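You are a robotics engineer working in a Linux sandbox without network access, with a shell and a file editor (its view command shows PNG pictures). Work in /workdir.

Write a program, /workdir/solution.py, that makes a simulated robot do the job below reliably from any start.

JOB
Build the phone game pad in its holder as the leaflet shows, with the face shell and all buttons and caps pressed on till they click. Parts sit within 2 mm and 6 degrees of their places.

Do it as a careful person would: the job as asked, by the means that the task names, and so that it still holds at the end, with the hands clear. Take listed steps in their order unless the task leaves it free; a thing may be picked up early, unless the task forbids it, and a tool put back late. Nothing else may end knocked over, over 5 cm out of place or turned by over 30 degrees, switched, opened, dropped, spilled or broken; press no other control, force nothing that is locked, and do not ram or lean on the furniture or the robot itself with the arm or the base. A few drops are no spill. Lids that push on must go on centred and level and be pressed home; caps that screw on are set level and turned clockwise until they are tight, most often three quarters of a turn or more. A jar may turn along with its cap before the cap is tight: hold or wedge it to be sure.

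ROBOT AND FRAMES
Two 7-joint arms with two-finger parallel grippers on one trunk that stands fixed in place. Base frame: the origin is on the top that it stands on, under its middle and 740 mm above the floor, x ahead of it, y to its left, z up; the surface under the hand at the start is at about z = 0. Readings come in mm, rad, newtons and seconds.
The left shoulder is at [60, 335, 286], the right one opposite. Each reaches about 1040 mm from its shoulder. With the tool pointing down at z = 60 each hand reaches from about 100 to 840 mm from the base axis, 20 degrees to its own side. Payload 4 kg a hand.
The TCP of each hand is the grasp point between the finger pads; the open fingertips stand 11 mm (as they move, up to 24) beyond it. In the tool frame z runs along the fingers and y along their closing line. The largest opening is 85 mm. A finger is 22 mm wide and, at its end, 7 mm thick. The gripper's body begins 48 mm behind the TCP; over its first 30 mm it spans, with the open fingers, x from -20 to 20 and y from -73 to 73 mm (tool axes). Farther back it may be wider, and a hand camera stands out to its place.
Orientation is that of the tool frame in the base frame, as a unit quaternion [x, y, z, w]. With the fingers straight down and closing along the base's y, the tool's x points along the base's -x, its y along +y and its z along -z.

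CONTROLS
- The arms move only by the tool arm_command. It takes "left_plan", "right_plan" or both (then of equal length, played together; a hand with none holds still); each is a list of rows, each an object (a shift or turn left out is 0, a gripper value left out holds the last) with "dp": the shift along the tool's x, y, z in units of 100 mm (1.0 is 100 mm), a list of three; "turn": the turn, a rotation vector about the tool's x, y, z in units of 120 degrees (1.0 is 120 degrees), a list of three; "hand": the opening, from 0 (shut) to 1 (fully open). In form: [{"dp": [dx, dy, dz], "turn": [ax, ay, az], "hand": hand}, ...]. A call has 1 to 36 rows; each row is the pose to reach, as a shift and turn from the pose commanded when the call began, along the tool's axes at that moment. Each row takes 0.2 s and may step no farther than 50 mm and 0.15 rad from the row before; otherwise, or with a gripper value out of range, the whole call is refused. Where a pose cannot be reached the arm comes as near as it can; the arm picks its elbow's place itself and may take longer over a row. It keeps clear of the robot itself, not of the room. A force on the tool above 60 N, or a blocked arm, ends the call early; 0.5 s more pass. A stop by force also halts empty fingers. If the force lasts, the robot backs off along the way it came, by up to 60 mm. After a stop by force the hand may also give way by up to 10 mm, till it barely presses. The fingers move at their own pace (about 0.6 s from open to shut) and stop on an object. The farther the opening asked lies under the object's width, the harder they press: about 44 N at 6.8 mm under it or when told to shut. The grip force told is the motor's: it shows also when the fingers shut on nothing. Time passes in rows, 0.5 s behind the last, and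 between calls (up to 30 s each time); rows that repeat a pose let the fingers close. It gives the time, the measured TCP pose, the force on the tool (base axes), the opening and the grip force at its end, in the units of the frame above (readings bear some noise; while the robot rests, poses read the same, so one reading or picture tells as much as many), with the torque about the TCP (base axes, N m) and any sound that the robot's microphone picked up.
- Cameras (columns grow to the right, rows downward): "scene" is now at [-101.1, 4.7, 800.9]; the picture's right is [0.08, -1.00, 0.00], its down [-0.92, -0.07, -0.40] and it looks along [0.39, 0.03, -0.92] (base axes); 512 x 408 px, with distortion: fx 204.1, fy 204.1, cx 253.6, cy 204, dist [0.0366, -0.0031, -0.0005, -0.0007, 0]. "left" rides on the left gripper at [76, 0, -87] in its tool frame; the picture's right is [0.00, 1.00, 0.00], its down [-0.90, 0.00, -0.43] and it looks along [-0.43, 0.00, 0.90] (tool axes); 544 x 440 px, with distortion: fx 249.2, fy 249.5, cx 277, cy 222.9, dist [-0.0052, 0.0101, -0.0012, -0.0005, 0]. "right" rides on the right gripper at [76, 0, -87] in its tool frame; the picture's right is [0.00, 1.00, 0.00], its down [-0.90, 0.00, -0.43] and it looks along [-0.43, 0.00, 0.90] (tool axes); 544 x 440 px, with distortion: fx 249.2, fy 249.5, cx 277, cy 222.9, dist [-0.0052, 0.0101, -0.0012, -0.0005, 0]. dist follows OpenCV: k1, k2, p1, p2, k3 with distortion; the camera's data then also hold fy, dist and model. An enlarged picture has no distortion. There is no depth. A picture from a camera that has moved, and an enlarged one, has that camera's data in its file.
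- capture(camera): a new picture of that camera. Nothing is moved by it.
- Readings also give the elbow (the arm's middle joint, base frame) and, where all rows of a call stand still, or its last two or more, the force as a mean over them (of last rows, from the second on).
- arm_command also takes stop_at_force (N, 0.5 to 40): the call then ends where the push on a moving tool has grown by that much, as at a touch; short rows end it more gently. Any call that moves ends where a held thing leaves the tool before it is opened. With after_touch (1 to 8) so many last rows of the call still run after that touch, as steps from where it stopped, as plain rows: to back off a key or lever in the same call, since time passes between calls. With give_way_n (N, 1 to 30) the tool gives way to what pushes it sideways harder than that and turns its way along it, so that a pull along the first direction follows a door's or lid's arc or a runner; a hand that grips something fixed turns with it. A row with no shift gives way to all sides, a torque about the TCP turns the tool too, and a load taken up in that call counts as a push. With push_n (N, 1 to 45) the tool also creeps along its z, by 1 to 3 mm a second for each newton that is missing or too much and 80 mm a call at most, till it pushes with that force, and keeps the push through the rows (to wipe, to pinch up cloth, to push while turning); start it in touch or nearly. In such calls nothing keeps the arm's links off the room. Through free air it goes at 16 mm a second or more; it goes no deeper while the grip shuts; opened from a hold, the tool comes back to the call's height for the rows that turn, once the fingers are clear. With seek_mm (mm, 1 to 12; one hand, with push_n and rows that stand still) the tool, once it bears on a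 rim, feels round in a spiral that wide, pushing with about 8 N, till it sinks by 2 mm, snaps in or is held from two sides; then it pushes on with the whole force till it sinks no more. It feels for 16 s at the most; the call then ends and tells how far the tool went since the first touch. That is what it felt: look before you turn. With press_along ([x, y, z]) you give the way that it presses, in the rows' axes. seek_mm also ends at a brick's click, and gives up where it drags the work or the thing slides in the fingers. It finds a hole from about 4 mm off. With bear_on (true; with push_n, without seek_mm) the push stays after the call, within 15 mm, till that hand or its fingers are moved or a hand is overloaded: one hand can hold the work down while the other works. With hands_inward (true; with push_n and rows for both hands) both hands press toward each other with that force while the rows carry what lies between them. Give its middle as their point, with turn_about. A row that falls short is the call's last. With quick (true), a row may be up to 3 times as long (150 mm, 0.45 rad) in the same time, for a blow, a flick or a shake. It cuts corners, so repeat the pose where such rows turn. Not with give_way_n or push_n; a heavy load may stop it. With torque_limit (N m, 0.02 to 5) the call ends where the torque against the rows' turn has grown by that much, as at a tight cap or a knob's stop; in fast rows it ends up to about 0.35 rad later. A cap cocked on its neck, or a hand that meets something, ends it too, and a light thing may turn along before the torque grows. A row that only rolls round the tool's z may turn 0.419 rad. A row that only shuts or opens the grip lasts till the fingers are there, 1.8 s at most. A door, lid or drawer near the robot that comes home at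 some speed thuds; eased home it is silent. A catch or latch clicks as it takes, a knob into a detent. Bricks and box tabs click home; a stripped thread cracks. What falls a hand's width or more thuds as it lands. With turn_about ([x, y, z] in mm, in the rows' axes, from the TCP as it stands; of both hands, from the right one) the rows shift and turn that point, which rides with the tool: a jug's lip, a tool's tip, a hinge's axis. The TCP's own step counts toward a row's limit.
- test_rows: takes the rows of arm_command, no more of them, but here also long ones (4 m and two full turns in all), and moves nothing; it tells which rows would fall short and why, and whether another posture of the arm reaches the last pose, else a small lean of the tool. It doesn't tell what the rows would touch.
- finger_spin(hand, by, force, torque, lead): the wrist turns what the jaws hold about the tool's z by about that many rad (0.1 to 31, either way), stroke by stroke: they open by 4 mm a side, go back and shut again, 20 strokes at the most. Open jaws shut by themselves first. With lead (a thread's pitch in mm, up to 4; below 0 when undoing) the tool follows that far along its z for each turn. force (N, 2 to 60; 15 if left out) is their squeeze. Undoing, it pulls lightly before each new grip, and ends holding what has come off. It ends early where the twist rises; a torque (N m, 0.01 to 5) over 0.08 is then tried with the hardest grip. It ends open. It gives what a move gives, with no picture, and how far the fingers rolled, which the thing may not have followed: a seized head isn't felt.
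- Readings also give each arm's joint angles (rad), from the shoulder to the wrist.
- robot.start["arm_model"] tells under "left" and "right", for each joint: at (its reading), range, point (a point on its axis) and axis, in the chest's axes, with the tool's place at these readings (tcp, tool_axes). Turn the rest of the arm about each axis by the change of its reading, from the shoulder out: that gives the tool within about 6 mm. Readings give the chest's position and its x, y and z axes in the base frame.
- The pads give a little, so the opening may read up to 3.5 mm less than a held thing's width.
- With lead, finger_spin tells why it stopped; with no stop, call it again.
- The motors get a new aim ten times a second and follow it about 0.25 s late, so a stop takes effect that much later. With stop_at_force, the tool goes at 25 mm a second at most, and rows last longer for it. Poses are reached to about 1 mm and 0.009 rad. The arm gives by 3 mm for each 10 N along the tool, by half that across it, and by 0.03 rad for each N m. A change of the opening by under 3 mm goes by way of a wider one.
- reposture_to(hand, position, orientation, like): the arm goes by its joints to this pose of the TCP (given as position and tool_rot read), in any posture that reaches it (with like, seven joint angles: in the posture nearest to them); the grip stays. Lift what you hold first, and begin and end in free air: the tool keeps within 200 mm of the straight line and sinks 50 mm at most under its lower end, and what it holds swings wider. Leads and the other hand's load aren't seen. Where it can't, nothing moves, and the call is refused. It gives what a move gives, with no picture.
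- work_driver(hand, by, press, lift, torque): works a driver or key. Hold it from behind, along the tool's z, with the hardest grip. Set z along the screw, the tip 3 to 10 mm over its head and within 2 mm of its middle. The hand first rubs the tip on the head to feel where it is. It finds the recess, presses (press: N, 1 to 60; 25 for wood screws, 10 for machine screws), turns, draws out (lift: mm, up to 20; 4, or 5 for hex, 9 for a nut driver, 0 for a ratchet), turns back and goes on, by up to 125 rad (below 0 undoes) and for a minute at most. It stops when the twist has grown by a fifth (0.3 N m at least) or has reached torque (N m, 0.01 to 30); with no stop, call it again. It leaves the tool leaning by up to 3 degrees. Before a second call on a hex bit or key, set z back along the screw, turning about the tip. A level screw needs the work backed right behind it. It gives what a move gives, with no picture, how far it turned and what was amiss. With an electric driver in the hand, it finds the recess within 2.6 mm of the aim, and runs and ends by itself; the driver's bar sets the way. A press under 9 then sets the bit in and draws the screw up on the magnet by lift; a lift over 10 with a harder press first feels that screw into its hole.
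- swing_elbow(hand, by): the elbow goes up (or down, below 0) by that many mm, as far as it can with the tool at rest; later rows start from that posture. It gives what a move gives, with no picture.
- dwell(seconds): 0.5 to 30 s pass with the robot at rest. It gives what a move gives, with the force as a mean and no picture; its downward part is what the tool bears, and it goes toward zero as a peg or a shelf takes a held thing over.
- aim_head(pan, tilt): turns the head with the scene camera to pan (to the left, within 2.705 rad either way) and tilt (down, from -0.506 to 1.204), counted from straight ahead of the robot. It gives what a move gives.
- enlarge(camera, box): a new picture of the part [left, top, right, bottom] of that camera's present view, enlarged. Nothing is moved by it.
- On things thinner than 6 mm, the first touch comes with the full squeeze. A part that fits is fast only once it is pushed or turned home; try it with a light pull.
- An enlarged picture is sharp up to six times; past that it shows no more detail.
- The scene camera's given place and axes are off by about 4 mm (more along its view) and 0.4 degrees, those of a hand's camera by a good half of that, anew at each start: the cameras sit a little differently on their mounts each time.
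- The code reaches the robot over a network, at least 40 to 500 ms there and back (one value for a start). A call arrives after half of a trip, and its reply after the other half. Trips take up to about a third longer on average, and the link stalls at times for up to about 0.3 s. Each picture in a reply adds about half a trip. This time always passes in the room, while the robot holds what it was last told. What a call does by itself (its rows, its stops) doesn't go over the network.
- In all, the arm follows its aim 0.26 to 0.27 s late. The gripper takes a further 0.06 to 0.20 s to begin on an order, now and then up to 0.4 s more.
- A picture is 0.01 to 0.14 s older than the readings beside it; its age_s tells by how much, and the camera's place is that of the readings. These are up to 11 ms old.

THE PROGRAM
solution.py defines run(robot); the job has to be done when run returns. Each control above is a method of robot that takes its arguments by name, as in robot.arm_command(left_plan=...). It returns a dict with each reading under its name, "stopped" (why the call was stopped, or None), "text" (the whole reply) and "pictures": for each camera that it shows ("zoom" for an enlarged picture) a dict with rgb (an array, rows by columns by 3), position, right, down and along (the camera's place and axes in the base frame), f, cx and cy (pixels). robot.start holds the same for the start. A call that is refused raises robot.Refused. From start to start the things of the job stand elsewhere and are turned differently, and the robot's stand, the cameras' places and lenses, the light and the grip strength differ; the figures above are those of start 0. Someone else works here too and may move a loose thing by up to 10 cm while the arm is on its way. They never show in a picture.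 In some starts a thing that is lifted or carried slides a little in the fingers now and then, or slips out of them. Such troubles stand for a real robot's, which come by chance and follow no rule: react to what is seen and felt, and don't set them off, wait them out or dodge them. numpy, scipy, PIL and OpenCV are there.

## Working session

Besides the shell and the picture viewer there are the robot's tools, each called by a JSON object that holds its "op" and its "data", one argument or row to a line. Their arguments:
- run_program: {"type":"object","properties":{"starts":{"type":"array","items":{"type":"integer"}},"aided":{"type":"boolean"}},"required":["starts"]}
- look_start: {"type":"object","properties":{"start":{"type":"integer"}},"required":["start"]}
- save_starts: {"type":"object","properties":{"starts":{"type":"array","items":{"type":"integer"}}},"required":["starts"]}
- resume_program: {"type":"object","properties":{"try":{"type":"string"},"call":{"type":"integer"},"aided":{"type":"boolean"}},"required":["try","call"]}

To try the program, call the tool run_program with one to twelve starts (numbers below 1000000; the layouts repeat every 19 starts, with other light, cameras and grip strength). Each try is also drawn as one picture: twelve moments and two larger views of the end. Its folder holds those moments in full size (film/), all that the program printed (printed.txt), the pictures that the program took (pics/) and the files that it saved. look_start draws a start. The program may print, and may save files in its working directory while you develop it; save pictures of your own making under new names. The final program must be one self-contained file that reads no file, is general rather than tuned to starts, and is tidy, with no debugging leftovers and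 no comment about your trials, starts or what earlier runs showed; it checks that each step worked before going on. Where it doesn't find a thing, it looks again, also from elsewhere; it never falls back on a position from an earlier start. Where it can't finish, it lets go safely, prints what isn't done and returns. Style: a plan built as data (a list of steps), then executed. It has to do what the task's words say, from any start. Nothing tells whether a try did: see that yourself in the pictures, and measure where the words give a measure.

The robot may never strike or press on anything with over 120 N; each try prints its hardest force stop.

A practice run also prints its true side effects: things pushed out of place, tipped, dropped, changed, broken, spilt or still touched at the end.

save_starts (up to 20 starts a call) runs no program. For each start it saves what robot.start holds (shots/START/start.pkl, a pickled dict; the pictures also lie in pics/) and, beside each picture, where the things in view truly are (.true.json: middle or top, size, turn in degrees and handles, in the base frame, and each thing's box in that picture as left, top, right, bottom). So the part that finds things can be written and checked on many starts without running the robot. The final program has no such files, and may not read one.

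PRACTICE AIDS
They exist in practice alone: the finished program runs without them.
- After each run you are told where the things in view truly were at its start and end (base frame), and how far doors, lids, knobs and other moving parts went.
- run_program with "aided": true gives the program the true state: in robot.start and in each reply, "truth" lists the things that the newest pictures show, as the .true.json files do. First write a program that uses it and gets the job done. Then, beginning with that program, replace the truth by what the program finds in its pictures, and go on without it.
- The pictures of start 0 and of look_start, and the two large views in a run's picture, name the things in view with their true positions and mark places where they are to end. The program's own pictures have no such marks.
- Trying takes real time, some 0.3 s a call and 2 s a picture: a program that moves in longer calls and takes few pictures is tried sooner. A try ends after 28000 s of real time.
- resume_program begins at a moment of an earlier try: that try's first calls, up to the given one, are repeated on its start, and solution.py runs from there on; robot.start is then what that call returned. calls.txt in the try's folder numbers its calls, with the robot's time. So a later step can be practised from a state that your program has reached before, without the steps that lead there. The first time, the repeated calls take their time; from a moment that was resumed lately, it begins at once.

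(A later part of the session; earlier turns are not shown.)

{"op": "run_program", "data": {
  "starts": [20,21,22,23,24,25],
  "aided": true
}}

```text
start 20: the program ran to its end; ended at 253 s after 88 calls; force stops 0; side effects: none; picture: runs/016_start20/film.png
truly, at the start (base frame, mm): lower shell middle [54.0, 165.0, 9.0], turned -69.0 degrees; pad battery middle [421.0, 6.0, 4.0], turned 178.0 degrees; circuit board middle [383.0, 263.0, 14.0], turned -84.0 degrees; rumble motor middle [244.0, 357.0, 5.0], turned 61.0 degrees; stick module middle [178.0, 216.0, 8.0], turned -105.0 degrees; contact rubber middle [446.0, 446.0, 14.0], turned -122.0 degrees; rumble motor middle [173.0, 323.0, 5.0], turned 6.0 degrees; stick module middle [266.0, 171.0, 8.0], turned 33.0 degrees; contact rubber middle [413.0, 391.0, 14.0], turned -122.0 degrees; face shell middle [411.0, -335.0, 8.0], turned -152.0 degrees; shoulder bar middle [297.0, -329.0, 6.0], turned -99.0 degrees; thumb cap middle [261.0, -358.0, 7.0], turned -105.0 degrees; thumb cap middle [309.0, -169.0, 7.0], turned -64.0 degrees; direction cross middle [78.0, -127.0, 7.0], turned -34.0 degrees; home button middle [379.0, 95.0, 6.0], turned 150.0 degrees; play button middle [344.0, -179.0, 6.0], turned -23.0 degrees
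truly, at the end (base frame, mm): lower shell middle [54.0, 165.0, 9.0], turned -69.0 degrees; pad battery middle [421.0, 6.0, 4.0], turned 178.0 degrees; circuit board middle [383.0, 263.0, 14.0], turned -84.0 degrees; rumble motor middle [244.0, 357.0, 5.0], turned 61.0 degrees; stick module middle [178.0, 216.0, 8.0], turned -105.0 degrees; contact rubber middle [446.0, 446.0, 14.0], turned -122.0 degrees; rumble motor middle [173.0, 323.0, 5.0], turned 6.0 degrees; stick module middle [266.0, 171.0, 8.0], turned 33.0 degrees; contact rubber middle [413.0, 391.0, 14.0], turned -122.0 degrees; face shell middle [411.0, -335.0, 8.0], turned -152.0 degrees; shoulder bar middle [297.0, -329.0, 6.0], turned -99.0 degrees; thumb cap middle [261.0, -358.0, 7.0], turned -105.0 degrees; thumb cap middle [309.0, -169.0, 7.0], turned -64.0 degrees; direction cross middle [78.0, -127.0, 7.0], turned -34.0 degrees; home button middle [379.0, 95.0, 6.0], turned 150.0 degrees; play button middle [189.0, -189.0, 6.0], turned -180.0 degrees
ll [ 410. -337.    0.] -152.00
  circuit board [382. 262.  11.] -83.00
  lower shell [ 52. 162.   0.] 111.00
  yellow button [ 344. -180.    0.] 0.00
  thumb cap [ 309. -170.    0.] 0.00
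  thumb cap [ 261. -360.    0.] 0.00
  shoulder bar [ 296. -330.    0.] 82.00
  pink button [ 273. -276.    0.] 0.00
  home button [379.  95.   0.] -26.00
  purple button [ 188. -190.    0.] 0.00
  battery [420.   5.   0.] -180.00
  teal button [ 151. -104.    0.] 0.00
  stick module [265. 171.   0.] 30.00
  stick module [177. 216.   0.] -15.00
  rumble motor [172. 323.   0.] 7.00
  rumble motor [244. 357.   0.] 62.00
  direction cross [  78. -128.    0.] -32.00
  shoulder bar [ 161. -395.    0.] -25.00
===== home button
  truth [('home button', [379.0, 95.0, 6.0], 150.0, 0)]
ERR ValueError('operands could not be broadcast together with shapes (22,616) (22,6) (22,616) ') ^^^^^^^^^^^^^^^^
  File "solution.py", line 627, in gather
    odds = np.min([np.where(view.shows(flat), view.sample(view.project(flat), view.odds), 0) for view in views], 0)
                            ~~~~~~~~~~^^^^^^
  File "solution.py", line 424, in shows
    seen &= ~solid.hides(points, self.eye, 0.7)
ValueError: operands could not be broadcast together with shapes (22,616) (22,6) (22,616) 

===== stick module
  truth [('stick module', [266.0, 171.0, 8.0], 33.0, 0)]
ERR ValueError('operands could not be broadcast together with shapes (26,728) (26,6) (26,728) ') ^^^^^^^^^^^^^^^^
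  File "solution.py", line 627, in gather
    odds = np.min([np.where(view.shows(flat), view.sample(view.project(flat), view.odds), 0) for view in views], 0)
                            ~~~~~~~~~~^^^^^^
  File "solution.py", line 424, in shows
    seen &= ~solid.hides(points, self.eye, 0.7)
ValueError: operands could not be broadcast together with shapes (26,728) (26,6) (26,728) 

===== yellow button
  truth [('play button', [189.0, -189.0, 6.0], -180.0, 0)]
ERR ValueError('operands could not be broadcast together with shapes (20,560) (20,6) (20,560) ') ^^^^^^^^^^^^^^^^
  File "solution.py", line 627, in gather
    odds = np.min([np.where(view.shows(flat), view.sample(view.project(flat), view.odds), 0) for view in views], 0)
                            ~~~~~~~~~~^^^^^^
  File "solution.py", line 424, in shows
    seen &= ~solid.hides(points, self.eye, 0.7)
ValueError: operands could not be broadcast together with shapes (20,560) (20,6) (20,560) 

.
.
.
.
.
.
.
.
.
.
.
.
.
.
.
.
.
.
.
.
.
.
.
.
.
.
.
.
.
.
.
.
.
.
.
.
.
.
.
.

start 21: the program ran to its end; ended at 207 s after 85 calls; force stops 0; side effects: none; picture: runs/016_start21/film.png
truly, at the start (base frame, mm): lower shell middle [316.0, 338.0, 9.0], turned 149.0 degrees; pad battery middle [416.0, 203.0, 4.0], turned -6.0 degrees; circuit board middle [447.0, 358.0, 14.0], turned -90.0 degrees; rumble motor middle [272.0, 451.0, 5.0], turned -26.0 degrees; stick module middle [181.0, 179.0, 8.0], turned -162.0 degrees; contact rubber middle [566.0, 500.0, 14.0], turned -106.0 degrees; contact rubber middle [548.0, 438.0, 14.0], turned -106.0 degrees; face shell middle [133.0, 35.0, 8.0], turned -92.0 degrees; shoulder bar middle [254.0, -378.0, 6.0], turned -61.0 degrees; thumb cap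 middle [527.0, -219.0, 7.0], turned 146.0 degrees; shoulder bar middle [321.0, -48.0, 6.0], turned 95.0 degrees; thumb cap middle [365.0, -77.0, 7.0], turned 161.0 degrees; direction cross middle [205.0, 98.0, 7.0], turned -20.0 degrees; home button middle [322.0, -9.0, 6.0], turned 30.0 degrees; play button middle [418.0, -318.0, 6.0], turned -139.0 degrees; play button middle [219.0, -252.0, 6.0], turned 76.0 degrees
truly, at the end (base frame, mm): lower shell middle [316.0, 338.0, 9.0], turned 149.0 degrees; circuit board middle [447.0, 358.0, 14.0], turned -90.0 degrees; stick module middle [181.0, 179.0, 8.0], turned -162.0 degrees; contact rubber middle [566.0, 500.0, 14.0], turned -106.0 degrees; face shell middle [133.0, 35.0, 8.0], turned -92.0 degrees; shoulder bar middle [254.0, -378.0, 6.0], turned -61.0 degrees; thumb cap middle [527.0, -219.0, 7.0], turned 146.0 degrees; shoulder bar middle [321.0, -48.0, 6.0], turned 95.0 degrees; thumb cap middle [365.0, -77.0, 7.0], turned 161.0 degrees; direction cross middle [205.0, 98.0, 7.0], turned -20.0 degrees; home button middle [322.0, -9.0, 6.0], turned 30.0 degrees; play button middle [418.0, -318.0, 6.0], turned -139.0 degrees; play button middle [490.0, -262.0, 6.0], turned -141.0 degrees; play button middle [343.0, -283.0, 6.0], turned 40.0 degrees; compact case middle [304.0, -673.0, 4.0], turned -92.0 degrees; board rest middle [447.0, 358.0, 6.0], turned 0.0 degrees
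0.00
  contact rubber [566. 498.  11.] 0.00
  face shell [133.  36.   0.] -92.00
  circuit board [447. 357.  11.] -90.00
  lower shell [315. 337.   0.] 149.00
  yellow button [ 219. -252.    0.] 0.00
  shoulder bar [320. -48.   0.] -82.00
  thumb cap [ 526. -219.    0.] 0.00
  home button [322. -10.   0.] 26.00
  shoulder bar [ 253. -378.    0.] -57.00
  thumb cap [365. -78.   0.] 0.00
  teal button [ 343. -282.    0.] 0.00
  pink button [ 489. -263.    0.] 0.00
  purple button [ 418. -318.    0.] 0.00
  stick module [266. 519.   0.] 0.00
  battery [416. 203.   0.] -8.00
  stick module [181. 179.   0.] 23.00
  rumble motor [273. 450.   0.] -28.00
  direction cross [205.  98.   0.] -19.00
  rumble motor [143. 441.   0.] -138.00
===== rumble motor
  truth [('rumble motor', [272.0, 451.0, 5.0], -26.0, 0)]
ERR ValueError('operands could not be broadcast together with shapes (28,784) (28,6) (28,784) ') ^^^^^^^^^^^^^^^^
  File "solution.py", line 627, in gather
    odds = np.min([np.where(view.shows(flat), view.sample(view.project(flat), view.odds), 0) for view in views], 0)
                            ~~~~~~~~~~^^^^^^
  File "solution.py", line 424, in shows
    seen &= ~solid.hides(points, self.eye, 0.7)
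ValueError: operands could not be broadcast together with shapes (28,784) (28,6) (28,784) 

===== pink button
  truth []
ERR ValueError('operands could not be broadcast together with shapes (20,560) (20,6) (20,560) ') ^^^^^^^^^^^^^^^^
  File "solution.py", line 627, in gather
    odds = np.min([np.where(view.shows(flat), view.sample(view.project(flat), view.odds), 0) for view in views], 0)
                            ~~~~~~~~~~^^^^^^
  File "solution.py", line 424, in shows
    seen &= ~solid.hides(points, self.eye, 0.7)
ValueError: operands could not be broadcast together with shapes (20,560) (20,6) (20,560) 

===== direction cross
  truth [('direction cross', [205.0, 98.0, 7.0], -20.0, 0)]
ERR ValueError('operands could not be broadcast together with shapes (28,784) (28,6) (28,784) ') ^^^^^^^^^^^^^^^^
  File "solution.py", line 627, in gather
    odds = np.min([np.where(view.shows(flat), view.sample(view.project(flat), view.odds), 0) for view in views], 0)
                            ~~~~~~~~~~^^^^^^
  File "solution.py", line 424, in shows
    seen &= ~solid.hides(points, self.eye, 0.7)
ValueError: operands could not be broadcast together with shapes (28,784) (28,6) (28,784) 

.
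.
.
.
.
.
.
.
.
.
.
.
.
.
.
.
.
.
.
.
.
.
.
.
.
.
.
.
.
.
.
.
.
.
.
.
.
.
.
.

start 22: the program ran to its end; ended at 196 s after 75 calls; force stops 0; side effects: none; picture: runs/016_start22/film.png
truly, at the start (base frame, mm): lower shell middle [440.0, 19.0, 9.0], turned 36.0 degrees; pad battery middle [187.0, 16.0, 4.0], turned 143.0 degrees; circuit board middle [348.0, 180.0, 14.0], turned -113.0 degrees; rumble motor middle [319.0, 443.0, 5.0], turned 171.0 degrees; stick module middle [263.0, 291.0, 8.0], turned -65.0 degrees; contact rubber middle [561.0, 372.0, 14.0], turned -118.0 degrees; rumble motor middle [226.0, 310.0, 5.0], turned -7.0 degrees; stick module middle [105.0, 40.0, 8.0], turned 74.0 degrees; contact rubber middle [532.0, 315.0, 14.0], turned -118.0 degrees; face shell middle [582.0, -436.0, 8.0], turned -115.0 degrees; shoulder bar middle [408.0, -204.0, 6.0], turned 95.0 degrees; thumb cap middle [176.0, -237.0, 7.0], turned 156.0 degrees; shoulder bar middle [350.0, -182.0, 6.0], turned 94.0 degrees; thumb cap middle [393.0, -288.0, 7.0], turned 151.0 degrees; direction cross middle [348.0, -237.0, 7.0], turned -18.0 degrees; play button middle [400.0, -143.0, 6.0], turned 15.0 degrees
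truly, at the end (base frame, mm): lower shell middle [440.0, 19.0, 9.0], turned 36.0 degrees; pad battery middle [187.0, 16.0, 4.0], turned 143.0 degrees; circuit board middle [348.0, 180.0, 14.0], turned -113.0 degrees; rumble motor middle [319.0, 443.0, 5.0], turned 171.0 degrees; stick module middle [263.0, 291.0, 8.0], turned -65.0 degrees; contact rubber middle [561.0, 372.0, 14.0], turned -118.0 degrees; rumble motor middle [226.0, 310.0, 5.0], turned -7.0 degrees; stick module middle [105.0, 40.0, 8.0], turned 74.0 degrees; contact rubber middle [532.0, 315.0, 14.0], turned -118.0 degrees; face shell middle [582.0, -436.0, 8.0], turned -115.0 degrees; shoulder bar middle [408.0, -204.0, 6.0], turned 95.0 degrees; thumb cap middle [176.0, -237.0, 7.0], turned 156.0 degrees; thumb cap middle [393.0, -288.0, 7.0], turned 151.0 degrees; direction cross middle [348.0, -237.0, 7.0], turned -18.0 degrees; home button middle [267.0, -255.0, 6.0], turned 124.0 degrees; play button middle [400.0, -143.0, 6.0], turned 15.0 degrees
tact rubber [558. 370.  11.] 0.00
  face shell [ 585. -436.    0.] -114.00
  circuit board [347. 179.  11.] -114.00
  lower shell [439.  19.   0.] 36.00
  yellow button [ 363. -350.    0.] 0.00
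  thumb cap [ 394. -288.    0.] 0.00
  home button [ 268. -255.    0.] -51.00
  shoulder bar [ 409. -204.    0.] -82.00
  shoulder bar [ 351. -182.    0.] -82.00
  pink button [ 266. -223.    0.] 0.00
  thumb cap [ 177. -237.    0.] 0.00
  teal button [ 458. -280.    0.] 0.00
  purple button [ 401. -142.    0.] 0.00
  stick module [262. 290.   0.] 23.00
  stick module [106.  39.   0.] -15.00
  direction cross [ 349. -237.    0.] -19.00
  battery [189.  15.   0.] 142.00
  rumble motor [317. 441.   0.] 173.00
  rumble motor [225. 309.   0.] -7.00
===== purple button
  truth []
ERR ValueError('operands could not be broadcast together with shapes (20,560) (20,6) (20,560) ') ^^^^^^^^^^^^^^^^
  File "solution.py", line 627, in gather
    odds = np.min([np.where(view.shows(flat), view.sample(view.project(flat), view.odds), 0) for view in views], 0)
                            ~~~~~~~~~~^^^^^^
  File "solution.py", line 424, in shows
    seen &= ~solid.hides(points, self.eye, 0.7)
ValueError: operands could not be broadcast together with shapes (20,560) (20,6) (20,560) 

===== shoulder bar
  truth [('shoulder bar', [408.0, -204.0, 6.0], 95.0, 0)]
ERR ValueError('operands could not be broadcast together with shapes (26,728) (26,6) (26,728) ') ^^^^^^^^^^^^^^^^
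  File "solution.py", line 627, in gather
    odds = np.min([np.where(view.shows(flat), view.sample(view.project(flat), view.odds), 0) for view in views], 0)
                            ~~~~~~~~~~^^^^^^
  File "solution.py", line 424, in shows
    seen &= ~solid.hides(points, self.eye, 0.7)
ValueError: operands could not be broadcast together with shapes (26,728) (26,6) (26,728) 

===== thumb cap
  truth [('thumb cap', [176.0, -237.0, 7.0], 156.0, 0)]
ERR ValueError('operands could not be broadcast together with shapes (24,672) (24,6) (24,672) ') ^^^^^^^^^^^^^^^^
  File "solution.py", line 627, in gather
    odds = np.min([np.where(view.shows(flat), view.sample(view.project(flat), view.odds), 0) for view in views], 0)
                            ~~~~~~~~~~^^^^^^
  File "solution.py", line 424, in shows
    seen &= ~solid.hides(points, self.eye, 0.7)
ValueError: operands could not be broadcast together with shapes (24,672) (24,6) (24,672) 

.
.
.
.
.
.
.
.
.
.
.
.
.
.
.
.
.
.
.
.
.
.
.
.
.
.
.
.
.
.
.
.
.
.
.
.
.
.
.
.

start 23: the program ran to its end; ended at 200 s after 76 calls; force stops 0; side effects: none; picture: runs/016_start23/film.png
truly, at the start (base frame, mm): lower shell middle [125.0, 160.0, 9.0], turned -142.0 degrees; pad battery middle [424.0, -206.0, 4.0], turned 157.0 degrees; circuit board middle [364.0, 57.0, 14.0], turned -58.0 degrees; rumble motor middle [363.0, 226.0, 5.0], turned -78.0 degrees; stick module middle [483.0, 78.0, 8.0], turned 129.0 degrees; contact rubber middle [509.0, 230.0, 14.0], turned -61.0 degrees; rumble motor middle [470.0, 305.0, 5.0], turned 152.0 degrees; stick module middle [411.0, -44.0, 8.0], turned 85.0 degrees; contact rubber middle [540.0, 174.0, 14.0], turned -61.0 degrees; face shell middle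 [264.0, -333.0, 8.0], turned 180.0 degrees; shoulder bar middle [453.0, -363.0, 6.0], turned 130.0 degrees; thumb cap middle [476.0, -433.0, 7.0], turned -102.0 degrees; direction cross middle [379.0, -156.0, 7.0], turned 179.0 degrees; home button middle [459.0, -100.0, 6.0], turned -119.0 degrees; play button middle [535.0, -554.0, 6.0], turned -15.0 degrees; board rest middle [364.0, 57.0, 6.0], turned 32.0 degrees
truly, at the end (base frame, mm): lower shell middle [125.0, 160.0, 9.0], turned -142.0 degrees; pad battery middle [424.0, -206.0, 4.0], turned 157.0 degrees; circuit board middle [364.0, 57.0, 14.0], turned -58.0 degrees; rumble motor middle [363.0, 226.0, 5.0], turned -78.0 degrees; stick module middle [483.0, 78.0, 8.0], turned 129.0 degrees; contact rubber middle [509.0, 230.0, 14.0], turned -61.0 degrees; rumble motor middle [470.0, 305.0, 5.0], turned 152.0 degrees; stick module middle [411.0, -44.0, 8.0], turned 85.0 degrees; contact rubber middle [540.0, 174.0, 14.0], turned -61.0 degrees; face shell middle [264.0, -333.0, 8.0], turned 180.0 degrees; shoulder bar middle [453.0, -363.0, 6.0], turned 130.0 degrees; thumb cap middle [476.0, -433.0, 7.0], turned -102.0 degrees; direction cross middle [379.0, -156.0, 7.0], turned 179.0 degrees; home button middle [459.0, -100.0, 6.0], turned -119.0 degrees; play button middle [319.0, -561.0, 6.0], turned -89.0 degrees; play button middle [535.0, -554.0, 6.0], turned -15.0 degrees
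ll [ 265. -332.    0.] -180.00
  circuit board [364.  58.  11.] -59.00
  lower shell [125. 161.   0.] 38.00
  yellow button [ 537. -554.    0.] 0.00
  shoulder bar [ 454. -362.    0.] -49.00
  home button [461. -98.   0.] 51.00
  thumb cap [ 476. -432.    0.] 0.00
  teal button [ 138. -185.    0.] 0.00
  battery [ 424. -205.    0.] 158.00
  purple button [ 319. -561.    0.] 0.00
  stick module [411. -44.   0.] -8.00
  stick module [483.  80.   0.] 37.00
  direction cross [ 380. -155.    0.] 0.00
  rumble motor [472. 307.   0.] 152.00
  rumble motor [364. 228.   0.] -76.00
  shoulder bar [ 110. -508.    0.] 65.00
  thumb cap [ 177. -443.    0.] 0.00
  pink button [ 227. -558.    0.] 0.00
===== home button
  truth [('home button', [459.0, -100.0, 6.0], -119.0, 0)]
ERR ValueError('operands could not be broadcast together with shapes (22,616) (22,6) (22,616) ') ^^^^^^^^^^^^^^^^
  File "solution.py", line 627, in gather
    odds = np.min([np.where(view.shows(flat), view.sample(view.project(flat), view.odds), 0) for view in views], 0)
                            ~~~~~~~~~~^^^^^^
  File "solution.py", line 424, in shows
    seen &= ~solid.hides(points, self.eye, 0.7)
ValueError: operands could not be broadcast together with shapes (22,616) (22,6) (22,616) 

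===== battery
  truth [('pad battery', [424.0, -206.0, 4.0], 157.0, 0)]
ERR ValueError('operands could not be broadcast together with shapes (39,1092) (39,6) (39,1092) ') ^^^^^^^^^^^^^^
  File "solution.py", line 627, in gather
    odds = np.min([np.where(view.shows(flat), view.sample(view.project(flat), view.odds), 0) for view in views], 0)
                            ~~~~~~~~~~^^^^^^
  File "solution.py", line 424, in shows
    seen &= ~solid.hides(points, self.eye, 0.7)
ValueError: operands could not be broadcast together with shapes (39,1092) (39,6) (39,1092) 

===== shoulder bar
  truth [('shoulder bar', [453.0, -363.0, 6.0], 130.0, 0)]
ERR ValueError('operands could not be broadcast together with shapes (26,728) (26,6) (26,728) ') ^^^^^^^^^^^^^^^^
  File "solution.py", line 627, in gather
    odds = np.min([np.where(view.shows(flat), view.sample(view.project(flat), view.odds), 0) for view in views], 0)
                            ~~~~~~~~~~^^^^^^
  File "solution.py", line 424, in shows
    seen &= ~solid.hides(points, self.eye, 0.7)
ValueError: operands could not be broadcast together with shapes (26,728) (26,6) (26,728) 

.
.
.
.
.
.
.
.
.
.
.
.
.
.
.
.
.
.
.
.
.
.
.
.
.
.
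.
.
.
.
.
.
.
.
.
.
.
.
.
.

start 24: the program ran to its end; ended at 299 s after 103 calls; force stops 0; side effects: none; picture: runs/016_start24/film.png
truly, at the start (base frame, mm): lower shell middle [171.0, 93.0, 9.0], turned 59.0 degrees; pad battery middle [202.0, 393.0, 4.0], turned -176.0 degrees; circuit board middle [444.0, 211.0, 14.0], turned -83.0 degrees; rumble motor middle [420.0, 547.0, 5.0], turned -1.0 degrees; stick module middle [399.0, -71.0, 8.0], turned -9.0 degrees; contact rubber middle [584.0, 361.0, 14.0], turned -115.0 degrees; rumble motor middle [410.0, 359.0, 5.0], turned 0.0 degrees; stick module middle [314.0, 248.0, 8.0], turned 48.0 degrees; contact rubber middle [557.0, 303.0, 14.0], turned -115.0 degrees; face shell middle [243.0, -130.0, 8.0], turned -3.0 degrees; thumb cap middle [459.0, -17.0, 7.0], turned 115.0 degrees; thumb cap middle [344.0, -119.0, 7.0], turned -15.0 degrees; direction cross middle [444.0, -275.0, 7.0], turned 108.0 degrees; home button middle [430.0, -189.0, 6.0], turned -86.0 degrees; play button middle [298.0, -258.0, 6.0], turned -137.0 degrees; play button middle [413.0, -320.0, 6.0], turned 86.0 degrees
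truly, at the end (base frame, mm): lower shell middle [171.0, 93.0, 9.0], turned 59.0 degrees; pad battery middle [202.0, 393.0, 4.0], turned -176.0 degrees; circuit board middle [444.0, 211.0, 14.0], turned -83.0 degrees; rumble motor middle [420.0, 547.0, 5.0], turned -1.0 degrees; stick module middle [399.0, -71.0, 8.0], turned -9.0 degrees; contact rubber middle [584.0, 361.0, 14.0], turned -115.0 degrees; rumble motor middle [410.0, 359.0, 5.0], turned 0.0 degrees; stick module middle [314.0, 248.0, 8.0], turned 48.0 degrees; contact rubber middle [557.0, 303.0, 14.0], turned -115.0 degrees; face shell middle [243.0, -130.0, 8.0], turned -3.0 degrees; shoulder bar middle [102.0, -394.0, 6.0], turned 67.0 degrees; thumb cap middle [459.0, -17.0, 7.0], turned 115.0 degrees; shoulder bar middle [204.0, -77.0, 6.0], turned 2.0 degrees; thumb cap middle [344.0, -119.0, 7.0], turned -15.0 degrees; direction cross middle [444.0, -275.0, 7.0], turned 108.0 degrees; home button middle [430.0, -189.0, 6.0], turned -86.0 degrees
] 0.00
  face shell [ 241. -138.    0.] -2.00
  circuit board [445. 207.  11.] -83.00
  lower shell [166.  88.   0.] -121.00
  thumb cap [460. -24.   0.] 0.00
  shoulder bar [202. -84.   0.] 0.00
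  yellow button [ 413. -331.    0.] 0.00
  thumb cap [ 343. -126.    0.] 0.00
  home button [ 431. -198.    0.] -77.00
  teal button [499.  85.   0.] 0.00
  purple button [ 296. -268.    0.] 0.00
  battery [200. 392.   0.] -176.00
  stick module [313. 245.   0.] 45.00
  stick module [398. -77.   0.] -8.00
  rumble motor [410. 356.   0.] 0.00
  rumble motor [420. 546.   0.] 0.00
  direction cross [ 444. -285.    0.] 19.00
  pink button [ 185. -469.    0.] 0.00
  shoulder bar [ 101. -396.    0.] 65.00
===== teal button
  truth [('play button', [298.0, -258.0, 6.0], -137.0, 0)]
ERR ValueError('operands could not be broadcast together with shapes (20,560) (20,6) (20,560) ') ^^^^^^^^^^^^^^^^
  File "solution.py", line 627, in gather
    odds = np.min([np.where(view.shows(flat), view.sample(view.project(flat), view.odds), 0) for view in views], 0)
                            ~~~~~~~~~~^^^^^^
  File "solution.py", line 424, in shows
    seen &= ~solid.hides(points, self.eye, 0.7)
ValueError: operands could not be broadcast together with shapes (20,560) (20,6) (20,560) 

===== thumb cap
  truth [('thumb cap', [344.0, -119.0, 7.0], -15.0, 0)]
ERR ValueError('operands could not be broadcast together with shapes (24,672) (24,6) (24,672) ') ^^^^^^^^^^^^^^^^
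  File "solution.py", line 627, in gather
    odds = np.min([np.where(view.shows(flat), view.sample(view.project(flat), view.odds), 0) for view in views], 0)
                            ~~~~~~~~~~^^^^^^
  File "solution.py", line 424, in shows
    seen &= ~solid.hides(points, self.eye, 0.7)
ValueError: operands could not be broadcast together with shapes (24,672) (24,6) (24,672) 

===== rumble motor
  truth [('rumble motor', [410.0, 359.0, 5.0], 0.0, 0)]
ERR ValueError('operands could not be broadcast together with shapes (28,784) (28,6) (28,784) ') ^^^^^^^^^^^^^^^^
  File "solution.py", line 627, in gather
    odds = np.min([np.where(view.shows(flat), view.sample(view.project(flat), view.odds), 0) for view in views], 0)
                            ~~~~~~~~~~^^^^^^
  File "solution.py", line 424, in shows
    seen &= ~solid.hides(points, self.eye, 0.7)
ValueError: operands could not be broadcast together with shapes (28,784) (28,6) (28,784) 

.
.
.
.
.
.
.
.
.
.
.
.
.
.
.
.
.
.
.
.
.
.
.
.
.
.
.
.
.
.
.
.
.
.
.
.
.
.
.
.

start 25: the program ran to its end; ended at 238 s after 88 calls; force stops 0; side effects: none; picture: runs/016_start25/film.png
truly, at the start (base frame, mm): lower shell middle [237.0, 133.0, 9.0], turned -17.0 degrees; pad battery middle [323.0, 248.0, 4.0], turned 44.0 degrees; circuit board middle [426.0, 130.0, 14.0], turned -53.0 degrees; rumble motor middle [262.0, 291.0, 5.0], turned 144.0 degrees; stick module middle [255.0, 419.0, 8.0], turned -112.0 degrees; contact rubber middle [425.0, 349.0, 14.0], turned -106.0 degrees; rumble motor middle [505.0, 339.0, 5.0], turned -44.0 degrees; stick module middle [205.0, 267.0, 8.0], turned 81.0 degrees; contact rubber middle [408.0, 287.0, 14.0], turned -106.0 degrees; face shell middle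 [275.0, -265.0, 8.0], turned 31.0 degrees; shoulder bar middle [460.0, -150.0, 6.0], turned 179.0 degrees; thumb cap middle [520.0, -443.0, 7.0], turned 33.0 degrees; direction cross middle [379.0, -464.0, 7.0], turned -8.0 degrees; home button middle [511.0, -291.0, 6.0], turned 161.0 degrees; play button middle [470.0, -344.0, 6.0], turned -123.0 degrees; play button middle [236.0, -124.0, 6.0], turned 53.0 degrees
truly, at the end (base frame, mm): lower shell middle [237.0, 133.0, 9.0], turned -17.0 degrees; pad battery middle [323.0, 248.0, 4.0], turned 44.0 degrees; circuit board middle [426.0, 130.0, 14.0], turned -53.0 degrees; rumble motor middle [262.0, 291.0, 5.0], turned 144.0 degrees; stick module middle [255.0, 419.0, 8.0], turned -112.0 degrees; contact rubber middle [425.0, 349.0, 14.0], turned -106.0 degrees; stick module middle [205.0, 267.0, 8.0], turned 81.0 degrees; contact rubber middle [408.0, 287.0, 14.0], turned -106.0 degrees; face shell middle [275.0, -265.0, 8.0], turned 31.0 degrees; shoulder bar middle [460.0, -150.0, 6.0], turned 179.0 degrees; thumb cap middle [381.0, -547.0, 7.0], turned 146.0 degrees; shoulder bar middle [197.0, -412.0, 6.0], turned 49.0 degrees; thumb cap middle [520.0, -443.0, 7.0], turned 33.0 degrees; direction cross middle [379.0, -464.0, 7.0], turned -8.0 degrees; home button middle [511.0, -291.0, 6.0], turned 161.0 degrees; play button middle [470.0, -344.0, 6.0], turned -123.0 degrees
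5. -261.    0.] 31.00
  circuit board [425. 134.  11.] -52.00
  lower shell [236. 138.   0.] 161.00
  yellow button [ 236. -120.    0.] 0.00
  home button [ 511. -287.    0.] -13.00
  thumb cap [ 381. -543.    0.] 0.00
  pink button [ 541. -312.    0.] 0.00
  teal button [ 422. -145.    0.] 0.00
  shoulder bar [ 460. -146.    0.] 0.00
  thumb cap [ 519. -438.    0.] 0.00
  purple button [ 470. -340.    0.] 0.00
  stick module [205. 272.   0.] -8.00
  shoulder bar [ 196. -407.    0.] 49.00
  stick module [255. 422.   0.] -23.00
  battery [323. 253.   0.] 45.00
  direction cross [ 379. -459.    0.] -6.00
  rumble motor [262. 295.   0.] 145.00
  rumble motor [505. 343.   0.] -42.00
===== shoulder bar
  truth [('shoulder bar', [460.0, -150.0, 6.0], 179.0, 0)]
ERR ValueError('operands could not be broadcast together with shapes (26,728) (26,6) (26,728) ') ^^^^^^^^^^^^^^^^
  File "solution.py", line 627, in gather
    odds = np.min([np.where(view.shows(flat), view.sample(view.project(flat), view.odds), 0) for view in views], 0)
                            ~~~~~~~~~~^^^^^^
  File "solution.py", line 424, in shows
    seen &= ~solid.hides(points, self.eye, 0.7)
ValueError: operands could not be broadcast together with shapes (26,728) (26,6) (26,728) 

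===== direction cross
  truth [('direction cross', [379.0, -464.0, 7.0], -8.0, 0)]
ERR ValueError('operands could not be broadcast together with shapes (28,784) (28,6) (28,784) ') ^^^^^^^^^^^^^^^^
  File "solution.py", line 627, in gather
    odds = np.min([np.where(view.shows(flat), view.sample(view.project(flat), view.odds), 0) for view in views], 0)
                            ~~~~~~~~~~^^^^^^
  File "solution.py", line 424, in shows
    seen &= ~solid.hides(points, self.eye, 0.7)
ValueError: operands could not be broadcast together with shapes (28,784) (28,6) (28,784) 

===== stick module
  truth [('stick module', [205.0, 267.0, 8.0], 81.0, 0)]
ERR ValueError('operands could not be broadcast together with shapes (26,728) (26,6) (26,728) ') ^^^^^^^^^^^^^^^^
  File "solution.py", line 627, in gather
    odds = np.min([np.where(view.shows(flat), view.sample(view.project(flat), view.odds), 0) for view in views], 0)
                            ~~~~~~~~~~^^^^^^
  File "solution.py", line 424, in shows
    seen &= ~solid.hides(points, self.eye, 0.7)
ValueError: operands could not be broadcast together with shapes (26,728) (26,6) (26,728) 

.
.
.
.
.
.
.
.
.
.
.
.
.
.
.
.
.
.
.
.
.
.
.
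.
.
.
.
.
.
.
.
.
.
.
.
.
.
.
.
.
```

```bash
cd /workdir; for s in 20 21 22 23 24 25; do grep -E "calibrated|head|explore" runs/016_start$s/printed.txt | cut -c1-200; done; ls runs/016_start24 runs/016_start24/pics | head -30; cat dev/t_acc.py
```

```text
  right calibrated [ 0.56 -0.34] [-0.74 -1.58  8.15  1.71 -2.53 -1.08] [251.39  37.86] -89.94 [0.66 0.93 0.79 0.96 0.58 0.76]
  left calibrated [-0.12 -0.82] [ 1.69  1.06 -2.37 -3.8   0.58 -1.65] [251.42  37.71] -89.95 [0.9  0.98 0.85 0.99 0.91 0.81]
  head [-0.93 -1.47  0.87  3.5  -2.19  0.49] [0.96]
  explore [131.5 505.5   5. ] ['shoulder bar']
  explore [ 123.5 -466.5    5. ] ['shoulder bar']
  right calibrated [-0.27  0.89] [ 1.33 -0.72 -5.31  2.7  -2.76 -0.46] [301.78 137.87] -90.14 [0.73 0.96 0.85 0.99 0.93 0.78]
  left calibrated [0.88 0.74] [-3.37  1.34 -0.85  1.32  0.12 -1.2 ] [301.73 137.94] -90.01 [0.88 0.97 0.8  0.96 0.9  0.87]
  head [-1.36 -1.35 -3.9   3.84 -5.01 -0.72] [0.95]
  explore [141.5 543.5   5. ] ['rumble motor']
  right calibrated [-0.71 -0.15] [ 2.02 -0.61  1.47 -1.88  1.02  2.75] [302.18 -12.41] -89.98 [0.84 0.98 0.98 0.97 0.79 0.92]
  left calibrated [-0.38  0.74] [ 0.12  0.26 -0.61  4.08  4.45 -3.53] [302.02 -12.19] -89.70 [0.76 0.94 0.92 0.97 0.82 0.85]
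  head [ 1.29  1.73 -3.16 -3.68  3.31 -0.82] [0.97]
  right calibrated [ 0.64 -0.4 ] [-1.6   2.49  3.54 -4.67  1.52 -0.58] [ 302.04 -161.84] -89.95 [0.84 0.98 0.86 0.84 0.88 0.97]
  left calibrated [-0.1 -1. ] [-0.13  1.04  1.47  2.1  -1.71 -2.13] [ 302.19 -161.77] -89.97 [0.79 0.96 0.96 0.85 0.84 0.81]
  head [-2.35 -1.41  2.4   2.79 -6.58  0.36] [0.98]
  explore [ 141.5 -548.5    5. ] ['shoulder bar', 'pink button', 'thumb cap']
  right calibrated [ 0.03 -0.67] [ 0.55  1.82 -5.24  0.2   0.77 -1.53] [301.43  37.78] -90.22 [0.76 0.97 0.79 0.95 0.77 0.76]
  left calibrated [-0.88 -0.35] [ 1.94 -1.34  2.27 -3.12 -0.55 -0.57] [301.24  37.78] -90.01 [0.78 0.9  0.89 0.97 0.84 0.97]
  head [-1.09 -0.35 -1.41  1.45 -3.12  0.71] [0.5]
  explore [131.5 505.5   5. ] ['shoulder bar', 'pink button']
  explore [ 125.5 -474.5    5. ] ['shoulder bar', 'pink button']
  explore [83.5  1.5  5. ] ['shoulder bar']
  explore [ 81.5 389.5   5. ] ['shoulder bar']
  explore [271.5 617.5   5. ] ['shoulder bar']
  explore [  81.5 -388.5    5. ] ['shoulder bar']
  right calibrated [-0.74  0.63] [-1.04 -0.93  4.89  1.45  0.36 -2.39] [301.78 -61.82] -89.99 [0.74 0.98 0.79 0.97 0.82 0.96]
  left calibrated [0.53 1.25] [ 1.39  2.22  1.21 -2.53 -3.2  -3.01] [301.68 -61.76] -90.08 [0.89 0.92 0.91 0.96 0.8  0.97]
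  head [ 1.25  0.85 -1.22 -1.9   3.49  2.77] [0.73]
runs/016_start24:
calls.txt
cases.pkl
film
film.png
pics
printed.txt
record.pkl
solution.py

runs/016_start24/pics:
000_left.json
000_left.png
000_right.json
000_right.png
000_scene.json
000_scene.png
006_scene.json
006_scene.png
007_zoom.json
007_zoom.png
008_zoom.json
008_zoom.png
009_zoom.json
009_zoom.png
010_zoom.json
010_zoom.png
011_zoom.json
011_zoom.png
012_zoom.json
import sys; sys.path.insert(0,'/workdir/dev')
from rec import *
import re
rows=[]
def vec(l): return np.array(re.search(r'\[(.*?)\]',l).group(1).split(),float)
for run in sys.argv[1:]:
    R=load(run); cur={}
    for l in open('/workdir/runs/%s/printed.txt'%run):
        w=l.split()
        if l.startswith('  in hand'): cur.setdefault('hs',[]).append((int(w[2]),vec(l)))
        elif l.startswith('  in seat'): cur['seat']=vec(l); cur['touched']=w[2]
        elif l.startswith('  sought'): cur['sought']=vec(l)
        elif l.startswith('  placed') and 'seat' in cur:
            k,h=cur['hs'][-1]; T=R[k][1][:3,:3]; P=R[int(w[1])]; 
            pl=T.T@P[9][:3,:3]@np.r_[vec(l)[:2],0]
            rows.append((run[-2:],P[8],R[k][0],h[:2],cur['seat'][:3],pl[:2],'sought' in cur,cur['hs'][-2][1][:2],float(w[-1])))
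            cur={}
import collections
by=collections.defaultdict(list)
for r in rows: by[r[1] if 'button' not in r[1] or 'home' in r[1] else 'play'].append(r)
for n,rs in by.items():
    H=np.array([r[3] for r in rs]); S=np.array([r[4] for r in rs]); Pl=np.array([r[5] for r in rs]); ok=~np.array([r[6] for r in rs])
    print('%-16s n %d seeks %d hand mean %s sd %s | seat sd %s z %s | placed mean %s sd %s | pl-seat sd %s  pl-seat-hand sd %s'%(n,len(rs),(~ok).sum(),H.mean(0),H.std(0),S[:,:2].std(0),S[ok,2].mean().round(2),Pl[ok].mean(0),Pl[ok].std(0),(Pl-S[:,:2])[ok].std(0),(Pl-S[:,:2]-H)[ok].std(0)))
for r in rows:
    if r[6]: print(r[0],r[1],r[2],'hand',r[3],'seat',r[4],'placed',r[5])
for run in sorted({r[0] for r in rows}):
    for side in ('left','right'):
        H=np.array([r[3] for r in rows if r[0]==run and r[2]==side and 'cap' not in r[1]])
        if len(H): print(run,side,len(H),H.mean(0),H.std(0))
```

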